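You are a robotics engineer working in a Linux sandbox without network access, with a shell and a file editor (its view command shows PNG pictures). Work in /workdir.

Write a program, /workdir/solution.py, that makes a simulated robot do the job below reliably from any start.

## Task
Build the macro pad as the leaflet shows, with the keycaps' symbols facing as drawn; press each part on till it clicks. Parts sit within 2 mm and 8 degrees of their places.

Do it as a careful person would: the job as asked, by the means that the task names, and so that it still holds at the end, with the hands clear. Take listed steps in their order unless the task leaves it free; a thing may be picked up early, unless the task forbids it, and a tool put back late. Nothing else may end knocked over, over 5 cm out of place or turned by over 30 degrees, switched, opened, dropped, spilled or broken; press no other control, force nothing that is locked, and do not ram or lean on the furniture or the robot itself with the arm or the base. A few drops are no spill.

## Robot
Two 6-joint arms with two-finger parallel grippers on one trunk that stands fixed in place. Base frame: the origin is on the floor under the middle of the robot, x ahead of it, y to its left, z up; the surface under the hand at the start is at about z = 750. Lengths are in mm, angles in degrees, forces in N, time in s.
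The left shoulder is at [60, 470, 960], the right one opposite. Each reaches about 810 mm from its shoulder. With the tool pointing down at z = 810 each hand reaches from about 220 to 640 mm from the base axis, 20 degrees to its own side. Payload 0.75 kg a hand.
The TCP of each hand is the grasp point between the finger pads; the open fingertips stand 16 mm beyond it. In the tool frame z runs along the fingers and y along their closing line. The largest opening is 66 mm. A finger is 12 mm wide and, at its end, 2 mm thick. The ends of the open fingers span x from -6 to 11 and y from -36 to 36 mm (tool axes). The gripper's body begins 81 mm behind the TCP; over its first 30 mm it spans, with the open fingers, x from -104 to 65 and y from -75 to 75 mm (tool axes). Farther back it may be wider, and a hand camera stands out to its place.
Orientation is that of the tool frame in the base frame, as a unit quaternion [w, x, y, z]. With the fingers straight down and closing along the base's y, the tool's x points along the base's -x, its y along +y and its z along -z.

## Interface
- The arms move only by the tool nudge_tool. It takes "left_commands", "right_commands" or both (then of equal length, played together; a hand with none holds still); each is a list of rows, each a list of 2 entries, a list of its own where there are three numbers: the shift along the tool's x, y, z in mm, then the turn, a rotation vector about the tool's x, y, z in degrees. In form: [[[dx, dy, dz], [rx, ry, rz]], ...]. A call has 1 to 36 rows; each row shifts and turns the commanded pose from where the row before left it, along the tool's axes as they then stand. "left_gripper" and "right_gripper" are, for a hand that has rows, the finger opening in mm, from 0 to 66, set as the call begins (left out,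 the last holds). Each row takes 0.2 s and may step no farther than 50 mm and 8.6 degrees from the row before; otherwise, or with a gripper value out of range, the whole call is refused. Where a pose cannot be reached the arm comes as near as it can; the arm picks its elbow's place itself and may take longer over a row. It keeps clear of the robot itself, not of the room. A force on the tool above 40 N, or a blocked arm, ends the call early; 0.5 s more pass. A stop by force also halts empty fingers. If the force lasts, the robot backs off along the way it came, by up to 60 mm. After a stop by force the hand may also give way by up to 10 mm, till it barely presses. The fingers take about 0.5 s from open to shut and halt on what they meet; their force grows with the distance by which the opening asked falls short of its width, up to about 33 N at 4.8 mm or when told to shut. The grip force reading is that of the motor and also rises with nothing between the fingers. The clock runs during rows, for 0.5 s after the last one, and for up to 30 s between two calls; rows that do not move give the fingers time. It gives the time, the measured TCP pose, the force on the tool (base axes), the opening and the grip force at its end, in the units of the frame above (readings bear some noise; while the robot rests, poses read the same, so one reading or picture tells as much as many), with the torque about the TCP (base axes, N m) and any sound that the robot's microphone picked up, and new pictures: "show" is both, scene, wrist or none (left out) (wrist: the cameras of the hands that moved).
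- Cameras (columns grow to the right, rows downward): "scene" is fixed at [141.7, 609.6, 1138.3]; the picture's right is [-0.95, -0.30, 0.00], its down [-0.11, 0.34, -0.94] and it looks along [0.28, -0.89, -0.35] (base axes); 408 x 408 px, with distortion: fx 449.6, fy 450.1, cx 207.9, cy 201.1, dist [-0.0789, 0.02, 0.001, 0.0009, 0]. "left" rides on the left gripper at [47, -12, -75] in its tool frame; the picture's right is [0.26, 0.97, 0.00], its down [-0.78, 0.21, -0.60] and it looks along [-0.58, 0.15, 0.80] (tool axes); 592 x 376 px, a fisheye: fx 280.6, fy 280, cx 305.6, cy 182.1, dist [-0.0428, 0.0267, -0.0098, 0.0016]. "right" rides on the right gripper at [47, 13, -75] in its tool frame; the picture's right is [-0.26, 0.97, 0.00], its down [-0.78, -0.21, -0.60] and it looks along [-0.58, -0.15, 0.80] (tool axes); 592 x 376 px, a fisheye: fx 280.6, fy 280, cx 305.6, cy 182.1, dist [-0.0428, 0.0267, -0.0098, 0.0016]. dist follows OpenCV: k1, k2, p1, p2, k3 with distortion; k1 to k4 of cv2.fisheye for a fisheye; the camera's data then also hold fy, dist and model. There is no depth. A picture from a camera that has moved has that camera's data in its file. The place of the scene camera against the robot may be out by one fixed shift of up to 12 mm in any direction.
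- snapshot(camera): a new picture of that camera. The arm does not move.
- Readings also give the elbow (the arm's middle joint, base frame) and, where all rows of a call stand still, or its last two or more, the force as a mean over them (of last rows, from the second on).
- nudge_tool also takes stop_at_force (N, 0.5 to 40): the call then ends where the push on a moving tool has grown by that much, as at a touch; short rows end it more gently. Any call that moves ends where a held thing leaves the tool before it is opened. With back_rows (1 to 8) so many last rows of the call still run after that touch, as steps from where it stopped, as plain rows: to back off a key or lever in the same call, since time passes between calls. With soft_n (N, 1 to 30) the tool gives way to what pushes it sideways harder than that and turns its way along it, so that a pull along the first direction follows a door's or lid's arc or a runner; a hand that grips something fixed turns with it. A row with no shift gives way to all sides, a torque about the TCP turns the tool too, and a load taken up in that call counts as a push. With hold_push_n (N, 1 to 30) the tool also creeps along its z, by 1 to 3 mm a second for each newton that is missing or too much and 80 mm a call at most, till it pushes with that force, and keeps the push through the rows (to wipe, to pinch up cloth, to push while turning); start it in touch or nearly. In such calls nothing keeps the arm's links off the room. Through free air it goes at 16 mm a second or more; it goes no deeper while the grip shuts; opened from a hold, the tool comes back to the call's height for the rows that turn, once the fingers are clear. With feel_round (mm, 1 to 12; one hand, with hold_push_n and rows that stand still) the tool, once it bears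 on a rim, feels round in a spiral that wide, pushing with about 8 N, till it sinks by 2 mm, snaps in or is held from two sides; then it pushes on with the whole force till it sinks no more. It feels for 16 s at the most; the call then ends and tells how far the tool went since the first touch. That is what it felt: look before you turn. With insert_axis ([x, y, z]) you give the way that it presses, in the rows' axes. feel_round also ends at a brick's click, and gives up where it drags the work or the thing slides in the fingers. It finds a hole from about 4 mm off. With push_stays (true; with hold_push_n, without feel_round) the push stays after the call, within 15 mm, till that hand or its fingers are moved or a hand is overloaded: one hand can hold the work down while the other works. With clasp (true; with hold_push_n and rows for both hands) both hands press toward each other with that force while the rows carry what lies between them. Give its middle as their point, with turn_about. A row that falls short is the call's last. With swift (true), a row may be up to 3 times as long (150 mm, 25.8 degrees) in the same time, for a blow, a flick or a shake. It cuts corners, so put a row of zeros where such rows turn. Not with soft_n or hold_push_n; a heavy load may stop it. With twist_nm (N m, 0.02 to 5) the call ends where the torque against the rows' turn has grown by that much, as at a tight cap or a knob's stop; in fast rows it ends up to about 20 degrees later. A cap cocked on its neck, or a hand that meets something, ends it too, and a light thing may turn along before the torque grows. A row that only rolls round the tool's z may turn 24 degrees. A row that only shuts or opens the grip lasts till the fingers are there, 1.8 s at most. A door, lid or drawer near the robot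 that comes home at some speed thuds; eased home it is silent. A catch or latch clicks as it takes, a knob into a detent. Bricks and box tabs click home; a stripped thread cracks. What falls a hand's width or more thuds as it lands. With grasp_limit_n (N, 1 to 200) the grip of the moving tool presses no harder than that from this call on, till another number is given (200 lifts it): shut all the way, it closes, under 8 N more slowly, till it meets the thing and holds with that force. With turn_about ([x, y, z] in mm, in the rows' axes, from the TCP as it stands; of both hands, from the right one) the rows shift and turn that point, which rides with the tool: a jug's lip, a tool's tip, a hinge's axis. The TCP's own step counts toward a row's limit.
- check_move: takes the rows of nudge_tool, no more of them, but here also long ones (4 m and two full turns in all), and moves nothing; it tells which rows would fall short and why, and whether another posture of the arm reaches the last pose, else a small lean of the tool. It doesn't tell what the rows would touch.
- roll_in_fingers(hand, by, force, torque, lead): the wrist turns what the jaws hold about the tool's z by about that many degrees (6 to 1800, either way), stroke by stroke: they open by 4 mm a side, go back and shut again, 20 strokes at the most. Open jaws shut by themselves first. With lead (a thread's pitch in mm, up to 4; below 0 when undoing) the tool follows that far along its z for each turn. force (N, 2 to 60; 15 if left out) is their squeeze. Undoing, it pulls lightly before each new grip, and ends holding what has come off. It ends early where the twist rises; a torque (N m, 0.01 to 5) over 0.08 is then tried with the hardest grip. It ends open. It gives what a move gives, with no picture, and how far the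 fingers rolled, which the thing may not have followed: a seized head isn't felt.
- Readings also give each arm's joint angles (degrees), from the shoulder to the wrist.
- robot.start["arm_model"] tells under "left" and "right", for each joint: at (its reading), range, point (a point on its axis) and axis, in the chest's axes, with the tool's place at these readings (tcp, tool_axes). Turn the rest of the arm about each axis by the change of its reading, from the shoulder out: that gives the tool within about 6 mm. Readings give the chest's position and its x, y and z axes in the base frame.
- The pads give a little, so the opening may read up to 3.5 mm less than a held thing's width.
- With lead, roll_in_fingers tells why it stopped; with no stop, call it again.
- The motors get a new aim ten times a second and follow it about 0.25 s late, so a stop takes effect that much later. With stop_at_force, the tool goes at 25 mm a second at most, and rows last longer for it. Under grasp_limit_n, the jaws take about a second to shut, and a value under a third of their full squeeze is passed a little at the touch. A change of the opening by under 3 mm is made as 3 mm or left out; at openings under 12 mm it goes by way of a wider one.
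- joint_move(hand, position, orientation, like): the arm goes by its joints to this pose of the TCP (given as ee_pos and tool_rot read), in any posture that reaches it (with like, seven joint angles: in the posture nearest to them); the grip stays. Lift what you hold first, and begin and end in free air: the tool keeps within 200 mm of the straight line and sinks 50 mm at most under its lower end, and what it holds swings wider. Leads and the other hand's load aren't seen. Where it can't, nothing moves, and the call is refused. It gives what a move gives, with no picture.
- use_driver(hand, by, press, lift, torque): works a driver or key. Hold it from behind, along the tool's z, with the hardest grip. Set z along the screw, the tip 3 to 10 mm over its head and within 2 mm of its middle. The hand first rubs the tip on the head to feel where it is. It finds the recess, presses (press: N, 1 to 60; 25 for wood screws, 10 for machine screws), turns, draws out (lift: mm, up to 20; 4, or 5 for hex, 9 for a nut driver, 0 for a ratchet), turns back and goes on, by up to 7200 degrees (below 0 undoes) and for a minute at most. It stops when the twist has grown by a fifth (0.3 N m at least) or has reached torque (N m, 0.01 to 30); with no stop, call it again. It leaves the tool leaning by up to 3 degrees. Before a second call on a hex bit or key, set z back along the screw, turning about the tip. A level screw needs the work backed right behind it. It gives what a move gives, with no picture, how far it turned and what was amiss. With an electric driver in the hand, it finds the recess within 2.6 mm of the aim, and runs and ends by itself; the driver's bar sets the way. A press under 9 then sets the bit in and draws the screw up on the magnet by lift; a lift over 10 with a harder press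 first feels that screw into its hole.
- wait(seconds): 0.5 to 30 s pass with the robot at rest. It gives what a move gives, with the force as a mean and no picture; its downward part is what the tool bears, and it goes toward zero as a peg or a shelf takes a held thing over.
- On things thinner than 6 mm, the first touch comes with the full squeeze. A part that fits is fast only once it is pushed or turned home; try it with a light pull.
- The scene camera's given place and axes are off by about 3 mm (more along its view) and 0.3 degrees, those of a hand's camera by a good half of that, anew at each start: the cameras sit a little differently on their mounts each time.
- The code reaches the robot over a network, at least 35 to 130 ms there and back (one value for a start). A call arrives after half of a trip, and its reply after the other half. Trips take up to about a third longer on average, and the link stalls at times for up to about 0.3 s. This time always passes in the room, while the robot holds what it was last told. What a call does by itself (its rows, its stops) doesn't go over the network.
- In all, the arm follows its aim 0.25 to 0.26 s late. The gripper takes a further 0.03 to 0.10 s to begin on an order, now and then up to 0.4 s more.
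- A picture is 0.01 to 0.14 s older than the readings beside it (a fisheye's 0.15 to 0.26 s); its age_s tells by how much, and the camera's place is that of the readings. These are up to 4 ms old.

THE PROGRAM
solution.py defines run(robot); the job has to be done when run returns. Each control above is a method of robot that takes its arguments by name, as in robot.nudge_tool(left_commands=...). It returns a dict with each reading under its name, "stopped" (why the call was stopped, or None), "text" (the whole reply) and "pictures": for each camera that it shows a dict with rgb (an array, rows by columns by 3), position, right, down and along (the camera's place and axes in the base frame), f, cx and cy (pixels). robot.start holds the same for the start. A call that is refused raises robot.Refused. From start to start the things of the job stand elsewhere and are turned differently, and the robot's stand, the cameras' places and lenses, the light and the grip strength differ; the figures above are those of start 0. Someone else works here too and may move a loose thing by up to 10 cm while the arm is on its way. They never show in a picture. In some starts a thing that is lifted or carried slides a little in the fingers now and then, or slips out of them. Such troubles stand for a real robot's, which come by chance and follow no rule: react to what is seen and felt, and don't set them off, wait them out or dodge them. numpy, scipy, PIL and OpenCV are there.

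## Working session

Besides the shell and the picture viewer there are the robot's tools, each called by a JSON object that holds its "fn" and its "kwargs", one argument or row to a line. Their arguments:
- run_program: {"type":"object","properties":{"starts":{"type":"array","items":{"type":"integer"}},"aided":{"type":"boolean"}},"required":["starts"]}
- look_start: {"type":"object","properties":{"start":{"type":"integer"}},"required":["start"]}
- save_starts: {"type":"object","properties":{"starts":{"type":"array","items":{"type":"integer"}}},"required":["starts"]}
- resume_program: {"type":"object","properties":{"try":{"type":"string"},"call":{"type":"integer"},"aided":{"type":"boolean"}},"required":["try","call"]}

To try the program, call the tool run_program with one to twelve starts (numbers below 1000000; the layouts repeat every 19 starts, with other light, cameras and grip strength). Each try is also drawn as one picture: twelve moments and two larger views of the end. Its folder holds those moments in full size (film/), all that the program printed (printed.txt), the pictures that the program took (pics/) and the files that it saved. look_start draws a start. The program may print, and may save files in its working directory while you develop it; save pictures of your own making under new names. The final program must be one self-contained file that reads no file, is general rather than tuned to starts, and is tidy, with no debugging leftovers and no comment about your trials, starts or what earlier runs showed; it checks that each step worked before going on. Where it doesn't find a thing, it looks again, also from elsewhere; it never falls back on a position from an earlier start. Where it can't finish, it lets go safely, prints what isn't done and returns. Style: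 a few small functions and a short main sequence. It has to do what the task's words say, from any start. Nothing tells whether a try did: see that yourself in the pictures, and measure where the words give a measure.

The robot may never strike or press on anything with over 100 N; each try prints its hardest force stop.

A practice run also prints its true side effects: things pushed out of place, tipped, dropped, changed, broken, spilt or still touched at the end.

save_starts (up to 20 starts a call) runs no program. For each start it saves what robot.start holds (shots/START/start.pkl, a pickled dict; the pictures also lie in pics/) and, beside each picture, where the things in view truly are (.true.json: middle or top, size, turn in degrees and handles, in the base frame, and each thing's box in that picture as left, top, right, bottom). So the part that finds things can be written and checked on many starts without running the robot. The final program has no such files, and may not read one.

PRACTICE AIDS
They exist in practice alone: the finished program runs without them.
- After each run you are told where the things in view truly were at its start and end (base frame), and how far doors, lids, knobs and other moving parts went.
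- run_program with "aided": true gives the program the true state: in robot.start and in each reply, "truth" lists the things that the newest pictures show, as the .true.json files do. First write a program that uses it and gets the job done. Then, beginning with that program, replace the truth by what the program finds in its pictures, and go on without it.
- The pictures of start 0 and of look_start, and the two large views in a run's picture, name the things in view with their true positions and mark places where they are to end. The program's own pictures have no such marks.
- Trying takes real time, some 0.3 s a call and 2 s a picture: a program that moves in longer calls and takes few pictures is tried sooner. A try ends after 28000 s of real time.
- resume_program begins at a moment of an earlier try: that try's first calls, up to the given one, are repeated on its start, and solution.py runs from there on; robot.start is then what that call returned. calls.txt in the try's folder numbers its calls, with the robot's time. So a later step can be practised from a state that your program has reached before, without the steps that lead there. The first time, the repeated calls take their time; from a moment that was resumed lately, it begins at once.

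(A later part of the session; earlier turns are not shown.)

```bash
cd /workdir; sed -n 520,1050p main.py
```

```text
            return 0, at
        scores = cv2.matchTemplate(window, self.sketch(at, uv.round() - half, 2 * half + 1), cv2.TM_CCORR)
        _, score, _, best = cv2.minMaxLoc(scores)
        pixels = self.view.project(middle + np.eye(3)[:2]) - uv
        shift = np.linalg.solve(pixels.T, np.subtract(best, play))
        return score / (scale ** 2 * self.kind.shape.area / 4), shifted(at, np.r_[shift, 0])

    def poses(self, place, floors):
        """The poses in which the part may rest near this place, with their scores, the best first."""
        return sorted((self.slide(resting(self.kind, rot(yaw * UP) @ rot([0, tilt, 0]), place, floor), 15)
                       for floor, tilt, yaw in itertools.product(floors, self.kind.tilts, range(0, 360, 20))),
                      key=lambda t: -t[0])

    def locate(self, place, floors):
        """The part near this place, in the pose that suits its colours and edges best, and that score."""
        found = []
        for _, at in self.poses(place, floors)[:24]:
            part = Thing(self.kind, at)
            match, move = self.view.align([part], self.covers, pose(part.middle), (3, 3, .7, 6, 6, 8))
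            found.append(((2 * self.slide(move @ at, 0)[0] + match) / 3, Thing(self.kind, move @ at)))
        return max(found, key=lambda f: f[0])

    def spots(self, board, pad, cell=2):
        """Places on and beside the board where a patch of the part's colour and size stands out, the best first."""
        grid = np.mgrid[-145:126:cell, -290:291:cell, 8:9].transpose(1, 2, 3, 0)[:, :, 0]
        places = apply(board.at, grid)
        places[pad.aside(places) < 0] += PAD_HEIGHT * UP
        uv = (self.view.project(places) + self.BORDER).astype(np.float32)
        alike = cv2.remap(self.gains[..., 0].clip(0), uv, None, cv2.INTER_LINEAR)
        alike *= self.view.shows(places.reshape(-1, 3), self.view.blockers).reshape(alike.shape)
        size = np.median(self.kind.shape.size) / cell
        score = cv2.GaussianBlur(alike, (0, 0), size / 4) - cv2.GaussianBlur(alike, (0, 0), size)
        score[(np.abs(grid[..., 0]) > 115) | (np.abs(grid[..., 1]) > RAIL_Y - 12)] /= 3
        peaks = (score == cv2.dilate(score, np.ones((9, 9)))) & (score > .02)
        return places[peaks][np.argsort(-score[peaks])]


def DISPLAY_GAIN(rgb, hsv, light):
    tint = cv2.GaussianBlur(np.log(rgb[..., 2] / rgb[..., 0]), (0, 0), 1)
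    ground = np.minimum((tint / P[0]) ** 2 + (light / np.where(light > 0, .2, P[1])) ** 2, unlike(hsv, PAD.colour, .45)).clip(0, 4)
    return ground - np.minimum(unlike(hsv, (20, .08, P[2]), .5), unlike(hsv, (218, .2, .45), .4)).clip(0, 7) - P[3]

P = [.04, .6, .6, 0]

def resting(kind, axes, place, floor):
    """The pose of a part with these axes that has its middle over the place and touches the floor."""
    return pose(np.r_[(place - axes @ kind.shape.middle)[:2], floor - (kind.corners @ axes[2]).min()], axes)


# ------------------------------------------------------------------------------------- hands

TABLE = 750                 # about
EASY, FARTHEST = 575, 588   # level distance from shoulder to wrist
ARM, SHOULDER_HEIGHT = 606, 960
GENTLE, FIRM = 15, 200      # limits of the grip, N
PRESS = 33                  # the hardest push, N
SAG, DRIFT = 1.5, 1.2       # how far the wrist gives, and the tool strays outward, as it pushes
CLEAR = 90                  # height of the TCP over the mat at which a hand may travel
PUT_TILTS = (36, 30, 20, 10, 0, -10, -20, -30, -40)     # of the tool that sets a part down
TOPPLES = 48                # a part that is let go of at a greater tilt falls on its side


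class Hand:
    """One arm. It knows the pose it was told (aim) and how far it truly is from its reading (error)."""

    def __init__(self, robot, side):
        self.robot, self.side, self.reply = robot, side, robot.start
        self.way = 1 if side == 'left' else -1
        self.shoulder = np.array([60, 470 * self.way])
        self.aim, self.error = self.read(), np.zeros(6)
        self.tracks = []                    # pairs of a true pose and its reading
        self.mount, self.mount_match = None, 0
        self.load, self.hold = None, None   # the part that it holds, and its pose in the tool frame
        self.lean, self.clicked = None, False

    def reading(self, name):
        return self.reply[f'{self.side}_{name}']

    def read(self):
        return pose(self.reading('ee_pos'), Rotation.from_quat(np.roll(self.reading('tool_rot'), -1)).as_matrix())

    def true(self):
        return nudged(self.read(), self.error)

    def as_read(self, tool):
        return pose(tool[:3, 3] - self.error[:3], rot(self.error[3:]).T @ tool[:3, :3])

    def slant(self, tilt=30, swing=0):
        """Tool axes with the jaws across the key rows, the wrist out to its side and the camera upright."""
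        return rot(self.way * swing * UP) @ rot([-self.way * tilt, 0, 0]) @ rot(self.way * 90 * UP) @ DOWN

    def outward(self):
        way = self.read()[:2, 3] - self.shoulder
        return np.r_[way / norm(way), 0]

    def leans(self, kind):
        """The tool's axes, against the pad, with which it may fit a part of this kind."""
        return [self.slant()] if kind.symmetry else [self.slant(32, swing) for swing in (0, 20)]

    def stretch(self, tool, shifts=0):
        return norm(apply(tool, WRIST)[:2] + shifts - self.shoulder, axis=-1)

    def drawn_in(self, tool, limit):
        """This pose, moved toward the shoulder if the arm would stretch beyond the limit."""
        inward = np.r_[self.shoulder - apply(tool, WRIST)[:2], 0]
        return shifted(tool, inward * max(1 - limit / norm(inward), 0))

    def roll(self, tool):
        """The angle of the arm's last joint in this pose, counted about the upward direction."""
        reach = apply(tool, WRIST) - [*self.shoulder, SHOULDER_HEIGHT]
        slope = np.tan(np.arccos(min(norm(reach) / ARM, 1)))
        hinge = np.cross(reach - slope * norm(reach) * UP, tool[:3, 2])
        return -np.degrees(np.arctan2(hinge @ tool[:3, 0], hinge @ tool[:3, 1]))

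    def effort(self, tool):
        """A cost that grows steeply toward the ends of the arm's reach."""
        stretch = self.stretch(tool)
        return stretch / 10 + 5 * max(stretch - EASY + 5, 0) + 5 * max(abs(self.roll(tool)) - 155, 0)

    def reaches(self, tools, floor):
        """Whether the arm can travel to each of these poses in turn and go down to it."""
        aim, way = self.aim, [nudged(self.aim, self.error)]
        for tool in tools:
            way += self.route(way[-1], tool, floor) + [tool]
        rows = self.rows([self.drawn_in(self.as_read(tool), ARM - 9) for tool in way])
        self.aim = aim
        return 'short' not in self.robot.check_move(**{self.side + '_commands': rows})['text']

    def rows(self, aims):
        """The rows that lead through these aims, rounded as the robot rounds them."""
        rows = []
        for aim in aims:
            step = gap(inv(self.aim) @ aim)
            step = np.r_[step[:3].round(1), step[3:].round(2) * (norm(step[3:]) > .05)]
            rows.append([step[:3].tolist(), step[3:].tolist()])
            self.aim = self.aim @ twist(step)
        return rows

    def path(self, goals, stride):
        aims = [self.aim]
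        for goal in goals:
            start, way = aims[-1], gap(goal, aims[-1])
            way[3:] *= norm(way[3:]) > .8   # a small turn shakes the wrist more than it helps
            count = int(np.ceil(max(norm(way[:3]) / stride, norm(way[3:]) / 7, 1)))
            aims += [nudged(start, way * (k + 1) / count) for k in range(count)]
        return aims[1:]

    def go(self, *tools, stride=30, opening=None):
        aims = [self.drawn_in(aim, ARM - 9) for aim in self.path(map(self.as_read, tools), stride)]
        self.follow(aims + aims[-1:], opening)

    def follow(self, aims, opening=None):
        for k in range(0, len(aims), 36):
            play({self: aims[k:k + 36]}, opening)

    def shift(self, by, stride=4):
        self.follow(self.path([shifted(self.aim, by)], stride))

    def grip(self, opening, force=FIRM):
        aim = self.aim
        if play({self: [aim] * 3}, opening, grasp_limit_n=force)['stopped']:   # as when the part jumps in the jaws
            self.follow(self.path([aim] * 3, 10))

    def beside(self, by):
        """The aim that lies this far from where the arm has got to."""
        return pose(self.read()[:3, 3] + by, self.aim[:3, :3])

    def relax(self):
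        """Ends a push, after which the aim is not known, by aiming at where the arm is."""
        self.aim = self.read()
        self.take(self.robot.joint_move(hand=self.side, position=self.reading('ee_pos'),
                                        orientation=self.reading('tool_rot'), like=self.reading('joint angles')))

    def take(self, reply):
        self.reply = reply
        self.clicked |= 'snap' in reply['text']
        if reply['stopped']:
            self.aim = self.read()

    def rise(self, to):
        """Takes up the slack of the joints and goes straight up till the TCP is truly about that high."""
        short = to - self.true()[2, 3]
        if short > 6:
            taut = self.beside(2.5 * self.outward() + 4.5 * UP)
            self.follow(self.path([taut, shifted(taut, 6 * UP), shifted(taut, short * UP)], 8))
        for _ in range(3):
            short = to - self.true()[2, 3]
            if short > 6:
                self.shift(short * UP, 8)

    def route(self, start, end, floor):
        """A way over everything on the board to a pose above the end. A large turn is made with
        the tool upright, and the way round that the last joint allows."""
        start, end = (shifted(M, max(floor + CLEAR - M[2, 3], 0) * UP) for M in (start, end))
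        rolls = np.linspace(self.roll(start), self.roll(end), 4)
        if norm(gap(end, start)[3:]) < 50 and np.ptp(rolls) < 120:
            return [start, end]
        x, y, z = (start + end)[:3, 3] / 2
        middle = self.drawn_in(pose([max(x, 340), y, z], DOWN), EASY)
        return [start] + [middle @ upright(0, self.roll(middle) - roll) for roll in rolls] + [end]

    def travel(self, tool, floor, opening=None):
        self.rise(floor + CLEAR - 10)
        if self.tracks:
            end = self.route(tool, tool, floor)[-1]
            self.error = gap(*min(self.tracks, key=lambda track: distance(track[0], end)))
        self.go(*self.route(nudged(self.aim, self.error), tool, floor), opening=opening)

    def park(self, floor):
        tool = pose([330, 340 * self.way, floor + 190], self.slant())
        if norm(gap(self.true(), tool)[:3]) > 50:
            self.travel(tool, floor)

    def within(self, miss, tolerance):
        """Whether a miss is small enough across the jaws, along them and in height."""
        across = self.aim[:3, 1]
        return (np.abs(miss @ np.transpose([across, np.cross(across, UP), UP])) < tolerance).all()

    def settle(self, point, goal, tolerance):
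        """Brings a point of the tool to the goal in small steps, against the joints' friction.
        Where it bears on something just before, it takes that for the goal's height."""
        before = None
        for _ in range(22):
            over = max(apply(self.true(), point)[2] - goal[2], 0)
            lag = (self.read() - self.aim)[:3, 3]
            bears = (lag[2] > 11 + over / 3 or lag[2] > 4 and norm(lag[:2]) > 10 + over / 3
                     or norm(self.reading('contact_force')) > 26)
            if bears and over > 8 or norm(lag[:2]) > 18:
                raise Trouble('something is in the way of the hand')
            if bears:
                self.error[2] -= over + 1
                self.shift(2 * self.outward() + 3 * UP)
            miss = goal - apply(self.true(), point)
            if self.within(miss, tolerance):
                break
            if miss[2] < -2.5 or norm(miss[:2]) > 4:
                step, before = (miss + min(norm(miss[:2]), over) * UP) * [.7, .7, .6], None
            else:
                change = 0 if before is None else miss - before
                step, before = np.clip(.5 * miss + .7 * change, -.6, .6), miss
            self.shift(step)

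    def feel_in(self):
        """Goes down with what it holds, feels round with it till it sinks in, and pushes it on."""
        self.grip(0)
        if self.reading('opening') < 7:
            raise Trouble(f'the {self.load.kind.name} has slipped out')
        down = (-(UP + .12 * self.outward()) @ self.aim[:3, :3]).tolist()
        if not play({self: [self.aim] * 3}, hold_push_n=self.load.kind.push, feel_round=3, insert_axis=down)['stopped']:
            self.relax()

    def press(self):
        """Pushes down harder and harder till something clicks. The soft arm would push outward too,
        so it aims inward and gives way to the force from the side."""
        for _ in range(14):
            force = np.array(self.reading('contact_force'))
            if self.clicked or force[2] > PRESS:
                break
            step = force * [.2, .2, 0] - 6 * (UP + .4 * self.outward())
            limit = float(min(PRESS + 4 - force[2], 40))
            if play({self: self.path([shifted(self.aim, step)], 4)}, stop_at_force=limit)['stopped']:
                break
        self.relax()

    def photograph(self):
        picture = play({self: [self.aim]}, show='wrist')['pictures'][self.side]
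        if self.mount_match < .9 and not self.load and self.reading('opening') > 20:
            self.calibrate(picture)
        tool, half = self.true(), self.reading('opening') / 2
        blockers = [Thing(finger, tool @ pose([0, way * half, 0]), .5) for way, finger in FINGERS]
        if self.load:
            blockers.append(Thing(self.load.kind, tool @ self.hold, 1.5))
        return View(picture, tool @ self.mount, blockers)

    def calibrate(self, picture):
        """Finds where the camera sits on the hand from where it sees the fingers."""
        axes = Rotation.from_matrix(np.transpose([picture[k] for k in ('right', 'down', 'along')]))
        given = inv(self.read()) @ pose(picture['position'], axes.as_matrix())
        lines = FINGER_LINES + [0, self.reading('opening') / 2, 0]
        lines = np.vstack([lines, lines * [1, -1, 1]])
        jaws = Thing(Kind('jaws', Shape(lines, lines, False)), np.eye(4))
        match, move = View(picture, given).align([jaws], [], pose(given[:3, 3]), [1.5] * 3 + [.12] * 3, WIDE)
        if match >= self.mount_match:
            self.mount, self.mount_match = inv(move) @ given, match

    def correct(self, view, move):
        """Takes into account that the hand and its view are truly off by this move."""
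        true = move @ self.true()
        self.error = gap(true, self.read())
        self.tracks = [t for t in self.tracks if distance(t[0], true) > 25] + [(true, self.read())]
        carry([view] + view.blockers, move)

    def check_hold(self, view):
        """Measures how the part lies between the fingers, and gives how well that matches. Of the
        large parts a tilt hardly shows from above, so they count as level while that fits."""
        kind, tool = self.load.kind, self.true()
        part = Thing(kind, tool @ self.hold)
        pinch = upright(apply(tool, TIP), yaw_of(tool[:, 1:]))
        slid, tilted = [[0, 2.5, 0, 0, 0, 0], [0, 0, 4, 0, 0, 0]], 10 * np.eye(6)[3:5]
        level, loose = ((1, 1.5), slid), ((6, 4), [*tilted, *slid])
        for tilts, offsets in [loose] if kind is SWITCH else [level, loose]:
            match, move = view.fit([part], view.fingers, pinch, (.4, 1.5, .4, *tilts, 2), guesses(*offsets))
            if match > FAIR:
                self.hold = inv(tool) @ move @ part.at
                break
        return match


def play(plans, opening=None, **options):
    """One call that takes each of these hands through its aims."""
    touching = options.keys() & {'hold_push_n', 'stop_at_force', 'grasp_limit_n'}
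    for hand, aims in plans.items():
        options[hand.side + '_commands'] = hand.rows(aims)
        if opening is not None:
            options[hand.side + '_gripper'] = float(opening)
    reply = hand.robot.nudge_tool(**options)
    for hand in plans:
        hand.take(reply)
    if 'out of reach' in reply['text']:
        for hand in plans:
            hand.relax()
        if not touching:
            raise Trouble('a pose was out of reach')
    if reply['stopped'] and not touching:
        raise Trouble(f'a move was stopped ({reply["stopped"]})')
    return reply


# ---------------------------------------------------------------------------------- the kit

# Where a hand looks for the pad (x, y to its own side), and then, from the pad, for the rest.
PAD_VIEWS = [(400, 160), (450, 40), (340, 40), (450, 280), (300, 280)]
PART_VIEWS = [[(-10, 60), (-60, 160), (25, 160)], [(25, 220), (-60, 220), (-100, 40), (70, 60), (-20, 120)]]


class Kit:
    """Where the board, the pad and the parts are, and what is done."""

    def __init__(self, robot):
        self.hands = [Hand(robot, 'right'), Hand(robot, 'left')]
        self.pad, self.board = Thing(PAD, pose((TABLE + 8 + PAD_HEIGHT) * UP)), None
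        self.loose, self.fitted, self.steps = [], [], list(STEPS)
        self.home = None            # where the board was at first
        self.stands = None          # the parts that lay ready on stands, in the pad's frame
        self.known = []             # the loose parts that should still lie as they were measured
        self.tried = []             # the tool poses of earlier grasps

    @property
    def floor(self):
        return self.pad.place[2] - PAD_HEIGHT

    @property
    def slid(self):
        return (self.board.place - self.home) * [1, 1, 0]

    @property
    def built(self):
        return [self.pad] + self.fitted

    @property
    def things(self):
        return self.built + self.loose + ([self.board] if self.board else [])

    @property
    def holder(self):
        return next((hand for hand in self.hands if hand.load), None)

    def seat(self, kind, spot):
        return self.pad.at @ pose([*spot, kind.seat])

    def missing(self):
        """The kinds of the parts that are still to be fitted and have not been found."""
        kinds = [kind for kind, _ in self.steps]
        for part in self.loose:
            kinds.remove(part.kind)
        return kinds

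    def crowding(self, tool, opening, but=None):
        """By how much a hand in this pose would come too near to anything."""
        points = hand_points(opening)
        margin, points = 1.2 + norm(points - TIP, axis=1) / 35, apply(tool, points)
        x, _, z = apply(inv(self.board.at), points + self.slid).T
        table, leaflet = z + 8, 125 + z / 2 - x
        room = np.min([table, leaflet] + [t.clearance(points) for t in self.things if t is not but], axis=0)
        return max((margin - room).max(), 0)

    def make_way(self, hand):
        for other in self.hands:
            if other is not hand:
                other.park(self.floor)

    def visit(self, hand, tool, opening=None):
        """Takes one hand to a pose over the board, with the other one out of its way."""
        self.make_way(hand)
        hand.travel(tool, self.floor, None if hand.load else opening)

    def look_from(self, hand, place):
        """A picture from this place, or from as near to it as the arm reaches."""
        self.visit(hand, hand.drawn_in(pose([max(place[0], 270), *place[1:]], hand.slant()), EASY), 55)
        return hand.photograph()

    def search(self, view, kind, near):
        others = [t for t in self.loose + self.fitted if t in self.loose or t.kind is kind]
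        return Search(view, kind, near.middle, self.board, self.pad, [t for t in others if t is not near])

    def register(self, hand, view, things, turn, rise=3, wide=False):
        """Corrects the hand's pose by these things in its picture, if they match. After a long way
        the hand may be farther off, so the search can be made wide."""
        frame = pose(apply(hand.true(), 30 * UP))
        offsets = np.kron([[6], [11]], np.eye(6)[:2]) if wide else []
        match, move = view.fit(things, view.blockers, frame, [4, 4, rise] + [turn] * 3, guesses(*offsets))
        if match > FAIR:
            hand.correct(view, inv(move))
        return match > FAIR

    def orient(self, hand):
        """A picture by which a hand in a new posture finds where it truly is."""
        view = hand.photograph()
        self.register(hand, view, self.built + self.loose, 1.5, wide=True)
        return view

    def measure(self, view, group):
        """The match and the move that bring a group of things onto the picture."""
        first = group[0]
        covers = view.blockers + [t for t in self.things if t not in group]
        ray = first.middle - view.at[:3, 3]
        rise = 1 if first.kind in (PAD, SWITCH) else .01
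        if first.kind in KNOBS or first in self.loose and norm(ray[:2]) > -ray[2] / 2:
            rise = 4
        if tilt_of(first.at) > 15:
            at = self.search(view, first.kind, first).slide(first.at, 10)[1]
            starts = [gap(at, first.at), np.zeros(6)]
            return view.fit(group, covers, pose(first.middle), (3, 3, rise, 2, 2, 4), starts)
        starts = guesses(*3 * np.eye(6)[:2])
        if first.kind in [SWITCH] + KEYCAPS + KNOBS:
            starts = [view.colour_offset(first, self.board), np.zeros(6)]
        return view.fit(group, covers, first.at, (3, 3, rise, .01, .01, 6), starts)

    def look(self, hand, group):
        """Measures where a group of things lies against the hand, if it is about where it was."""
        view, first = hand.photograph(), group[0]
        high = hand.true()[2, 3] > self.floor + 65
        if first is self.board:
            self.register(hand, view, self.things, 3, wide=True)
        else:   # one small part tells too little about the height
            self.register(hand, view, self.built + self.loose, .6, 1 if first is self.pad or high else .01, high)
        match, move = self.measure(view, group)
        if match < FAIR and first is self.pad and self.spot_pad(view):     # a push has dragged it along
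            match, move = self.measure(view, group)
        if match < (FAIR if first is self.pad or high and first.kind is not DISPLAY else POOR):
            raise Trouble(f'the {first.kind.name} is not where it was')
        if match > FAIR:
            seen = apply(move, first.middle)
            way = seen - view.at[:3, 3]
            glare = first.kind in KNOBS and norm(way[:2]) < -way[2] / 2     # it changes a knob's size
            level = pose((way / way[2] if glare else UP) * (first.middle - seen)[2])
            if not glare:
                hand.correct(view, level)
            carry(group, level @ move)
        return view

    def survey(self):
        """Finds the pad, the board and all parts that are still to be fitted."""
        pad = self.pad.at
        self.board, self.loose = None, []
        for hand in self.hands:
            hand.tracks = []
        self.find_pad()
        views = self.look_round()
        if self.home is None:
            self.home, self.known = self.board.place, self.loose
            self.stands = moved([t for t in self.loose if t.kind in (SWITCH, DISPLAY)], inv(self.pad.at))
        known = self.known + moved(self.known, self.pad.at @ inv(pad))
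        strange = [t for t in self.loose if not any(self.same(t, k) for k in known)]
        self.loose = [t for t in self.loose if t not in strange]
        self.known = list(self.loose)
        for kind in self.missing():
            self.hunt(kind, [t.middle for t in strange if t.kind is kind] + self.suspects(kind, views))

    def look_round(self):
        """Finds the board and the upright parts on it, and gives the pictures."""
        views, sightings, sure = [], [], False
        for places in PART_VIEWS:
            for hand, (x, y) in itertools.product(self.hands, places):
                first = not hand.tracks
                if first or places is PART_VIEWS[0] or not sure:
                    view = self.look_from(hand, apply(self.pad.at, [x, y * hand.way, 115]))
                    if self.anchor(hand, view) if first else self.register(hand, view, self.things, 1.5, wide=True):
                        views.append(view)
                        sightings += self.sight(view)
                        sure = self.choose(sightings)
                        self.square_up(views, [part for _, part in sightings])
        if not self.board or not all(hand.tracks for hand in self.hands):
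            raise Trouble('the board was not found')
        return views

    def squared(self, part):
        """Of the poses in which the part is the same, the one that is turned least against the pad."""
        turn = yaw_of(inv(self.pad.at) @ part.at)
        return part.at @ upright(0, (wrapped(turn, part.kind.symmetry) if part.kind.symmetry else 0) - turn)

    def same(self, a, b):
        return a.kind is b.kind and (np.abs(gap(self.squared(a), self.squared(b))) < [6, 6, 6, 12, 12, 12]).all()

    def hunt(self, kind, places):
        """Looks from above at these places for a part that has fallen or been moved."""
        found = []
        for place in places:
            if len(found) < 5 and all(f[0] < .75 and norm((place - f[2])[:2]) > 14 for f in found):
                found.append((*self.inspect(kind, place), place))
        if found:
            self.accept(*max(found, key=lambda f: f[0])[:2])

    def suspects(self, kind, views):
        """The places where such a part seems to lie, the likeliest first."""
        searches = [self.search(view, kind, Thing(kind, view.at)) for view in views]
        rough = [search.poses(place, self.floors(place))[0]
                 for search in searches for place in search.spots(self.board, self.pad)[:4]]
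        rough = [self.weigh(score, Thing(kind, at)) for score, at in rough]
        return [part.middle for score, part in sorted(rough, key=lambda r: -r[0]) if score > 0]

    def weigh(self, score, part):
        """A find beside the board counts for less, and for nothing if the part is as dark as the table."""
        return score * (1 if self.board.aside(part.middle) < 0 else .7 * (part.kind is not DISPLAY)), part

    def floors(self, place):
        """The heights on which something near this place may lie."""
        tops = [(self.floor - 8, -99)] + [(t.place[2] + t.kind.top, t.aside(place)) for t in [self.board] + self.built]
        lowest = max(z for z, aside in tops if aside < -8)
        return {round(z, 1) for z, aside in tops if aside < 8 and z >= lowest}
```

```bash
cd /workdir; sed -n 1050,1542p main.py
```

```text
    def inspect(self, kind, place):
        """Looks from above at how a part lies near this place. Gives a score and the part."""
        hand = min(self.hands, key=lambda h: h.stretch(pose(place, h.slant())))
        self.visit(hand, hand.drawn_in(pose([max(place[0], 270), *place[1:]], hand.slant()), EASY), 55)
        search = self.search(self.orient(hand), kind, Thing(kind, pose(place)))
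        return self.weigh(*search.locate(place, self.floors(place)))

    def accept(self, score, part):
        if score > .6:
            self.loose.append(part)
            self.known.append(part)

    def pad_in(self, view):
        places = [t.at for t in view.candidates(PAD, self.floor)[:10] + [self.pad]]
        return view.best_of(self.built, places, [], (10, 10, 10, 4, 4, 6), .68 if self.fitted else GOOD)

    def spot_pad(self, view):
        """Takes the pad to be where this picture shows it, if it does."""
        at = self.pad_in(view)
        if at is not None:
            carry(self.built, upright([*at[:2, 3], self.pad.place[2]], yaw_of(at)) @ inv(self.pad.at))
        return at is not None

    def find_pad(self):
        for (x, y), hand in itertools.product(PAD_VIEWS, self.hands):
            if self.spot_pad(self.look_from(hand, [x, y * hand.way, TABLE + 215])):
                return
        raise Trouble('the pad was not found')

    def anchor(self, hand, view):
        """Ties a hand whose error is not known yet to the pad, if that is in the picture."""
        at = self.pad_in(view)
        if at is not None:
            hand.correct(view, self.pad.at @ inv(at))
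        return at is not None

    def find_board(self, view):
        """A rail alone leaves open where along it the board lies, so several places are tried."""
        rough = [t for t in view.candidates(BOARD, self.floor)
                 if (np.abs(apply(inv(t.at), self.pad.place)[:2]) < [130, 200]).all()]
        places = [t.at @ pose([x, 0, 0]) for t in rough[:3] for x in range(-60, 61, 20)]
        at = view.best_of(rough[:1], places, self.built, (10, 10, .01, .01, .01, 4), .92)
        return None if at is None else Thing(BOARD, at)

    def sight(self, view):
        """All in this picture that may be a part, each with its match."""
        self.board = self.board or self.find_board(view)
        sightings = []
        for kind in dict(self.steps if self.board else ()):
            for part in list(filter(self.on_mat, view.candidates(kind, self.floor, self.board)))[:30]:
                match, move = view.align([part], view.blockers + self.built, part.at, LEVEL, least=30)
                carry([part], move)
                if match > FAIR and view.shows(apply(part.at, kind.shape.solid), view.blockers).mean() > .9:
                    sightings.append((match, part))
        return sightings

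    def choose(self, sightings):
        """Takes the best sightings for the parts, and tells whether all are found beyond doubt."""
        self.loose, worst = [], 0
        for match, part in sorted(sightings, key=lambda s: -s[0]):
            if part.kind in self.missing() and all(norm(t.place - part.place) > 13 for t in self.loose):
                self.loose.append(part)
                worst = match
        return self.board and not self.missing() and (worst > .72 or not self.loose)

    def on_mat(self, part):
        on_board, on_pad = (np.abs(apply(inv(t.at), part.place)[:2]) for t in (self.board, self.pad))
        return (on_board < [115, 238]).all() and (on_pad > [62, 80]).any()

    def square_up(self, views, parts):
        """Turns and shifts all that was found so that, on the whole, the hands are where they read."""
        true, read = np.array([t for hand in self.hands for t in hand.tracks])[..., :3, 3].swapaxes(0, 1)
        a, b = ((p - p.mean(0)) @ [1, 1j, 0] for p in (true, read))
        move = upright(read.mean(0), np.angle(np.vdot(a, b), deg=True)) @ pose(-true.mean(0))
        carry({*self.things, *parts, *views, *(b for view in views for b in view.blockers)}, move)
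        for hand in self.hands:
            hand.tracks = [(move @ true, read) for true, read in hand.tracks]
            hand.error = gap(*hand.tracks[-1]) if hand.tracks else hand.error


# ----------------------------------------------------------------------------------- the job

@dataclass(eq=False)
class Grasp:
    """A way to take a part."""
    hand: Hand
    part: Thing
    at: np.ndarray          # the part's pose, out of those in which it is the same
    tool: np.ndarray
    opening: float
    cost: float
    lean: np.ndarray = None     # the tool's axes at the seat; None if the part is only to be turned
    then: tuple = ()            # where the tool goes next


def tool_for(kind, at, lean):
    """The tool's pose that holds a part at this pose, with the lower corner of the tips just past its middle."""
    past = lean[:, 0] * [1, 1, 0]
    return at @ pose(kind.grip * UP + past / norm(past) - lean @ TIP, lean)


def fitting_grasps(kit, part, spot):
    """The ways to take the part so that it can be fitted."""
    kind = part.kind
    for hand in kit.hands:
        for lean, yaw in itertools.product(hand.leans(kind), range(0, 360, kind.symmetry or 30)):
            at = kit.squared(part) @ upright(0, yaw)
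            take, put = (tool_for(kind, M, lean) for M in (at, kit.seat(kind, spot)))
            if abs(take[2, 1]) < .26 and tilt_of(take) > 135 and max(map(hand.stretch, (take, put))) < FARTHEST:
                cost = max(map(hand.effort, (take, put))) + norm(gap(take, put)[3:]) / (2 if kind is SWITCH else 1)
                for room in (11, 7.5):
                    if kit.crowding(take, kind.width + room, part) < .5:
                        yield Grasp(hand, part, at, take, kind.width + room, cost - room, lean, (put,))
                        break


def turning_grasps(kit, part):
    """The ways to take the part anyhow. The best let the hand set it down the most upright."""
    kind, R = part.kind, part.at[:3, :3]
    lowest = apply(part.at, kind.corners)[:, 2].min()
    turn = wrapped(yaw_of(inv(part.at) @ kit.pad.at), kind.symmetry or 1)
    for hand, swing, tilt in itertools.product(kit.hands, range(0, 360, 15), (-42, -25, 0, 30)):
        axes = rot((swing + yaw_of(R[:, 1:])) * UP) @ hand.slant(tilt)
        tool = pose(part.middle - axes @ (BLADE[:2].mean(0) - 3 * UP), axes)
        tool = shifted(tool, max(lowest + 1.7 - apply(tool, BLADE[:2])[:, 2].min(), 0) * UP)
        across = np.abs(axes[:, 1] @ R)
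        skew = np.degrees(np.arccos(min(across[:2].max() if kind.symmetry else norm(across[:2]), 1)))
        left = min(off_rest(kind, hand.slant(t) @ axes.T @ R) for t in PUT_TILTS)
        cost = hand.effort(tool) + left + 2 * skew + abs(tilt) / 6 + abs(hand.roll(tool) + turn / 2) / 10
        width = np.ptp(kind.shape.solid @ R.T @ axes[:, 1])
        for room in (9, 5) if hand.stretch(tool) < FARTHEST and width < 55 else ():
            crowding = 30 * kit.crowding(tool, width + room, part) + 4 * kit.crowding(tool, width + room + 8, part)
            yield Grasp(hand, part, part.at, tool, width + room, cost + crowding - 2 * room)


def off_rest(kind, axes):
    """The cost of setting a part down with these axes. What would topple is better laid on its side."""
    tilt = tilt_of(axes)
    return abs(tilt - kind.tilts[0]) if tilt < TOPPLES else 60 + abs(tilt - 100) / 2


def best_grasp(kit, grasps):
    """The cheapest grasp that the arm can reach. One that was tried before counts as dearer."""
    def cost(grasp):
        return grasp.cost + 40 * sum(distance(grasp.tool, tool) < 20 for tool in kit.tried)

    for grasp in sorted(grasps, key=cost)[:12]:
        kit.make_way(grasp.hand)
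        if grasp.hand.reaches([grasp.tool, *grasp.then], kit.floor):
            return grasp


def pairs(kit):
    """The steps that are left, each with a loose part for it. Fallen parts come first."""
    parts = sorted(kit.loose, key=lambda part: (tilt_of(part.at) < 15 and kit.pad.aside(part.place) > 0,
                                                -norm(part.place - kit.pad.place)))
    for kind, spot in kit.steps:
        part = next((p for p in parts if p.kind is kind), None)
        if part:
            parts.remove(part)
            yield part, spot


def least_stretch(kit, part, spot, shifts):
    """How far an arm has to stretch for a part and its seat, for each of these shifts of the board."""
    free, crowded = [], []
    for hand in kit.hands:
        for lean in hand.leans(part.kind):
            take, put = (tool_for(part.kind, at, lean)
                         for at in (pose(part.place, kit.pad.at[:3, :3]), kit.seat(part.kind, spot)))
            palm = apply(take, PALM)
            near = (kit.pad.aside(palm[palm[:, 2] < kit.pad.place[2] + 26]) < 0).any()
            (crowded if near else free).append(np.maximum(hand.stretch(take, shifts), hand.stretch(put, shifts)))
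    return np.min(free or crowded, axis=0)


def bring_within_reach(kit):
    """Slides the board no farther than it takes for the arms to reach every part and its seat."""
    shifts = np.vstack([[0, 0], np.mgrid[-70:-9:5, -90:91:5].reshape(2, -1).T - kit.slid[:2]])
    worst = np.max([least_stretch(kit, part, spot, shifts) for part, spot in pairs(kit)], axis=0)
    best = np.argmin(norm(shifts, axis=1) + 10 * (worst - EASY).clip(0))
    if worst[0] > max(worst[best], EASY) + 7:
        slide_board(kit, np.r_[shifts[best], 0])


def holds_rail(hand):
    return abs(hand.reading('opening') - RAIL_WIDTH) < 4


def take_rail(kit, hand):
    """Grips a free stretch of the rail on the hand's side. Its height hardly shows, so a miss is tried lower."""
    def room(spot):
        return min([norm(t.place - spot[:3, 3]) - t.kind.shape.radius for t in kit.loose] + [40])

    spot = max((kit.board.at @ pose([x, RAIL_Y * hand.way, 0]) for x in range(-70, 11, 5)), key=room)
    tool = spot @ pose(-DOWN @ TIP, DOWN)
    hand.travel(tool, kit.floor, RAIL_WIDTH + 16)
    kit.look(hand, [kit.board])
    hand.go(shifted(tool, 20 * UP), stride=10)
    for height in (3, -5):
        hand.settle(TIP, spot[:3, 3] + height * UP, (1, 3, 1.5))
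        hand.grip(0, GENTLE)
        if holds_rail(hand):
            return
        hand.grip(RAIL_WIDTH + 16)
    raise Trouble('a rail of the board was missed')


def drag(hands, by):
    """Moves the hands level and together, though they trail their aims. Gives how far they came."""
    def done():
        return ([hand.read()[:3, 3] for hand in hands] - starts) * [1, 1, 0]

    starts = np.array([hand.read()[:3, 3] for hand in hands])
    # An arm that pushes outward would also bear down and jam the board on the table, so it pulls up first.
    play({hand: [hand.beside(4 * (hand.outward() @ by) / norm(by) * UP)] * 2 for hand in hands})
    for hand in hands * 4:
        if hand.outward() @ by > 0 and hand.reading('contact_force')[2] > -4:
            hand.shift(2.5 * UP)
    for _ in range(5):
        count = int(norm(by - done(), axis=1).max() / 4)
        if count > 1:
            play({hand: [shifted(hand.aim, way * (k + 1) / count) for k in range(count)]
                  for hand, way in zip(hands, by - done())})
    play({hand: [hand.beside(0)] * 2 for hand in hands})
    return done().mean(0)


def slide_board(kit, by):
    """Takes the board by both rails and slides it over the table."""
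    try:
        for hand in kit.hands:
            take_rail(kit, hand)
        play({hand: [hand.aim] * 3 for hand in kit.hands}, 0, grasp_limit_n=FIRM)
        carry(kit.things, pose(drag(kit.hands, by)))
        if not all(map(holds_rail, kit.hands)):
            raise Trouble('a rail of the board has slipped out')
    finally:
        play({hand: [hand.aim] * 3 for hand in kit.hands}, RAIL_WIDTH + 16)
        for hand in kit.hands:
            hand.rise(kit.floor + CLEAR)


def close_in(kit, hand, part, hold, tolerance):
    """Brings the open fingers round the part, so that it has this pose in the tool frame."""
    hand.go(shifted(part.at @ inv(hold), 14 * UP), stride=10)
    for _ in range(4):
        kit.look(hand, [part])
        goal = apply(part.at @ inv(hold), TIP)
        if hand.within(goal - apply(hand.true(), TIP), 1.3 * tolerance):
            break
        hand.settle(TIP, goal, tolerance)


def pick(kit, grasp):
    """Takes a part, and checks by the opening that it sits right between the fingers."""
    hand, part, kind = grasp.hand, grasp.part, grasp.part.kind
    part.at, hold = grasp.at, inv(grasp.tool) @ grasp.at
    kit.known = [t for t in kit.known if t is not part]
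    kit.tried.append(grasp.tool)
    kit.visit(hand, grasp.tool, grasp.opening)
    if grasp.lean is not None and norm(gap(grasp.tool, grasp.then[0])[3:]) < 20:
        kit.look(hand, [part])
    else:
        kit.orient(hand)
        hand.go(shifted(grasp.tool, 32 * UP), stride=10)
        kit.look(hand, [part])
    for _ in range(3):
        close_in(kit, hand, part, hold, np.array([1, 1.5, 1] if grasp.lean is None else [.35, 1, .8]))
        hand.grip(0, GENTLE)
        wider = hand.reading('opening') - kind.width
        if hand.reading('opening') > 8 if grasp.lean is None else abs(wider) < .8:
            kit.loose.remove(part)
            hand.hold = inv(hand.true()) @ part.at
            hand.hold[1, 3] -= apply(hand.hold, kind.grip * UP)[1]
            hand.load, hand.lean, hand.clicked = part, grasp.lean, False
            return hand
        hand.grip(grasp.opening)
        hold = hold @ pose(-np.clip(1.5 * wider, -1, 2.5) * UP)
    raise Trouble(f'the {kind.name} was not gripped')


def bring_over(kit, hand, spot):
    """Brings the held part just over its seat, looking at both on the way."""
    def tool(height):
        seat = kit.seat(kind, spot)
        askew = np.degrees(np.cross(hand.lean @ hand.hold[:3, 2], UP)) + [SAG * hand.way, 0, 0]
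        axes = seat[:3, :3] @ rot(askew * max(1 - 2 / (norm(askew) + 1e-9), 0)) @ hand.lean
        return pose(seat[:3, 3] + (height + 2) * UP - DRIFT * hand.outward() - axes @ apply(hand.hold, 2 * UP), axes)

    def look():
        if hand.check_hold(kit.look(hand, kit.built)) < FAIR:
            hand.lean = None
            raise Trouble(f'the {kind.name} does not lie right in the fingers')

    kind = hand.load.kind
    kit.visit(hand, tool(0))
    look()
    hand.go(tool(kind.hover + 14), stride=10)
    for _ in range(4):
        look()
        foot = apply(hand.hold, 2 * UP)
        goal, tolerance = apply(tool(kind.hover), foot), np.array([.5, .5, 1.2])
        if hand.within(goal - apply(hand.true(), foot), 1.5 * tolerance):
            break
        hand.settle(foot, goal, tolerance)


def off_seat(kit, hand, spot):
    """Where the held part is from its seat."""
    return apply(inv(kit.seat(hand.load.kind, spot)) @ hand.true() @ hand.hold, 2 * UP) - 2 * UP


def engaged(kit, hand, spot):
    """Whether the held part is seen to be in its hole or on its pin. A knob slides easily
    in the fingers, so it is looked for along its shaft."""
    view, kind = kit.look(hand, kit.built), hand.load.kind
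    seat, match = kit.seat(kind, spot), 0
    if kind in KNOBS:
        match, move = view.fit([Thing(kind, seat)], view.fingers, seat, (.7, .7, 3, 1, 1, 2),
                               np.outer([3, 0, 6, 9, 12], np.eye(6)[2]))
    if match > .68:
        hand.hold = inv(hand.true()) @ move @ seat
    elif hand.check_hold(view) < FAIR:
        return False
    *aside, height = off_seat(kit, hand, spot)
    return norm(aside) < 2 and height < kind.entry and tilt_of(hand.true() @ hand.hold) < 10


def let_go(hand):
    hand.load = None
    hand.grip(min(hand.reading('opening') + 11, 66))


def press_top(kit, hand, spot):
    """Lets go of the part on its seat, and presses on its top with the shut fingers."""
    def top(over):
        return apply(kit.seat(kind, spot), (height + kind.top + over) * UP)

    kind, height = hand.load.kind, max(off_seat(kit, hand, spot)[2], 1)
    let_go(hand)
    for _ in range(3):
        if not hand.clicked:
            hand.rise(top(10)[2] - (hand.true()[:3, :3] @ TIP)[2])
            hand.grip(0)
            kit.look(hand, kit.built)
            hand.settle(TIP, top(1), (1, 1, 1))
            hand.press()


def press_home(kit, hand, spot):
    """Sets the held part on its seat, presses it on till it clicks, and lets go of it."""
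    kind = hand.load.kind
    bring_over(kit, hand, spot)
    hand.feel_in()
    if not hand.clicked and engaged(kit, hand, spot):
        if kind in KEYCAPS:
            hand.press()
        else:
            press_top(kit, hand, spot)
    if not hand.clicked:
        if kind in KEYCAPS + KNOBS:     # it may have tilted in the fingers
            hand.lean = None
        raise Trouble(f'the {kind.name} did not click')
    kit.fitted.append(Thing(kind, kit.seat(kind, spot)))
    kit.steps.pop(0)
    if hand.load:
        let_go(hand)
    hand.rise(kit.floor + CLEAR - 10)


def free_places(kit, kind):
    """Places on the mat with room round them, from which a hand can take a part to its seat, with their costs."""
    places = apply(kit.board.at, np.mgrid[-70:71:14, -200:201:16, 0:1].reshape(3, -1).T)
    room = np.min([t.aside(places) for t in kit.built + kit.loose + moved(kit.stands, kit.pad.at)], axis=0)
    seat = kit.seat(*kit.steps[0])
    stretch = np.min([norm(places[:, :2] - hand.shoulder, axis=1).clip(hand.stretch(tool_for(kind, seat, hand.slant())))
                      for hand in kit.hands], axis=0)
    costs = 3 * (32 - room).clip(0) + (stretch - 540).clip(0) + (290 - places[:, 0]).clip(0)
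    return zip(costs, places)


def resting_tools(kit, hand):
    """The tool poses that set the held part down, the best first: upright, turned right and clear of all else."""
    kind, options = hand.load.kind, []
    tilts = sorted(PUT_TILTS, key=lambda tilt: off_rest(kind, hand.slant(tilt) @ hand.hold[:3, :3]))[:2]
    places = sorted(free_places(kit, kind), key=lambda p: p[0] + norm(p[1] - hand.true()[:3, 3]) / 10)[:12]
    stands = [t for t in moved(kit.stands, kit.pad.at) if t.kind is kind is DISPLAY]
    for tilt, swing in itertools.product(tilts, range(-180, 180, 15)):
        axes = kit.pad.at[:3, :3] @ hand.slant(tilt, swing) @ hand.hold[:3, :3]
        turn = abs(wrapped(yaw_of(axes) - yaw_of(kit.pad.at), kind.symmetry or 1))
        if tilt_of(axes) > TOPPLES:     # it is best turned further if its top points to the hand's side
            turn = abs(wrapped(yaw_of(axes[:, 2:]) - 90 * hand.way)) / 3
        elif kind is SWITCH:            # it comes to lie aslant, and is best taken if it leans toward the robot
            turn = abs(wrapped(yaw_of(-axes[:, 2:]) - 20 * hand.way)) / 4
        cost = off_rest(kind, axes) + turn + abs(swing) / 10
        for extra, place in [(0, stands[0].place)] if stands and tilt_of(axes) < TOPPLES else places:
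            tool = resting(kind, axes, place, kit.floor) @ inv(hand.hold)
            options.append((cost + extra + hand.effort(tool), tool))
    options = sorted(options, key=lambda option: option[0])[:150]
    opening = hand.reading('opening') + 11
    return [tool for _, tool in sorted(options, key=lambda o: o[0] + 30 * kit.crowding(o[1], opening))]


def set_down(kit, hand):
    """Sets the held part down where it can be taken better, and looks at how it has come to lie."""
    kind, tools = hand.load.kind, resting_tools(kit, hand)
    kit.make_way(hand)
    tool = next((tool for tool in tools[:40:2] if hand.reaches([tool], kit.floor)), tools[0])
    kit.visit(hand, tool)
    kit.orient(hand)
    hand.go(shifted(tool, 14 * UP), stride=10)
    view = hand.photograph()
    kit.register(hand, view, kit.built + kit.loose, .6, 1)
    hand.check_hold(view)
    lowest = min(apply(hand.hold, kind.corners), key=lambda corner: apply(hand.true(), corner)[2])
    hand.settle(lowest, np.r_[apply(tool, lowest)[:2], kit.floor - .5], (2, 2, .8))
    let_go(hand)
    kit.accept(*kit.inspect(kind, apply(tool @ hand.hold, kind.shape.middle)))


def take_next(kit):
    """Takes the next part so that it can be fitted, turning it over first if it lies wrong. Gives the hand."""
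    kind = kit.steps[0][0]
    for _ in range(5):
        if not any(part.kind is kind for part in kit.loose):
            raise Trouble(f'the {kind.name} was not found')
        bring_within_reach(kit)
        part, spot = next(pairs(kit))
        grasp = best_grasp(kit, fitting_grasps(kit, part, spot)) or best_grasp(kit, turning_grasps(kit, part))
        if not grasp:
            raise Trouble(f'the {kind.name} is out of reach')
        hand = pick(kit, grasp)
        if hand.lean is not None:
            return hand
        set_down(kit, hand)
    raise Trouble(f'the {kind.name} could not be turned right')


def do_step(kit):
    press_home(kit, kit.holder or take_next(kit), kit.steps[0][1])


def recover(kit, failures):
    """Finds everything anew, unless a part is still held. If that lies wrong or keeps failing, it is set down."""
    for hand in kit.hands:
        if hand.load:
            hand.grip(0, GENTLE)
        if hand.reading('finger_force') > 4 and not hand.load or hand.reading('opening') < 7:
            let_go(hand)
        hand.rise(kit.floor + CLEAR - 10)
    if not kit.holder:
        kit.survey()
    elif failures % 3 == 0 or kit.holder.lean is None:
        set_down(kit, kit.holder)


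def persist(kit, action, tries):
    """Does the action, looking round anew after each mishap. Tells whether it got done."""
    for failures in range(tries):
        try:
            if failures:
                recover(kit, failures)
            action(kit)
            return True
        except (Trouble, kit.hands[0].robot.Refused) as trouble:
            print('Trouble:', trouble)
    return False


def slide_back(kit):
    if norm(kit.slid) > 25:
        slide_board(kit, -kit.slid - [4, 0, 0])


def clear_hands(kit):
    for hand in kit.hands:
        if hand.load:
            set_down(kit, hand)
        hand.park(kit.floor)


def run(robot):
    kit = Kit(robot)
    if persist(kit, Kit.survey, 2):
        while kit.steps and persist(kit, do_step, 9):
            pass
        persist(kit, clear_hands, 2)
        persist(kit, slide_back, 3)
    persist(kit, clear_hands, 2)
    left = ', '.join(kind.name for kind, _ in kit.steps)
    print(f'Not fitted: {left}.' if left else 'The macro pad is built.')
```

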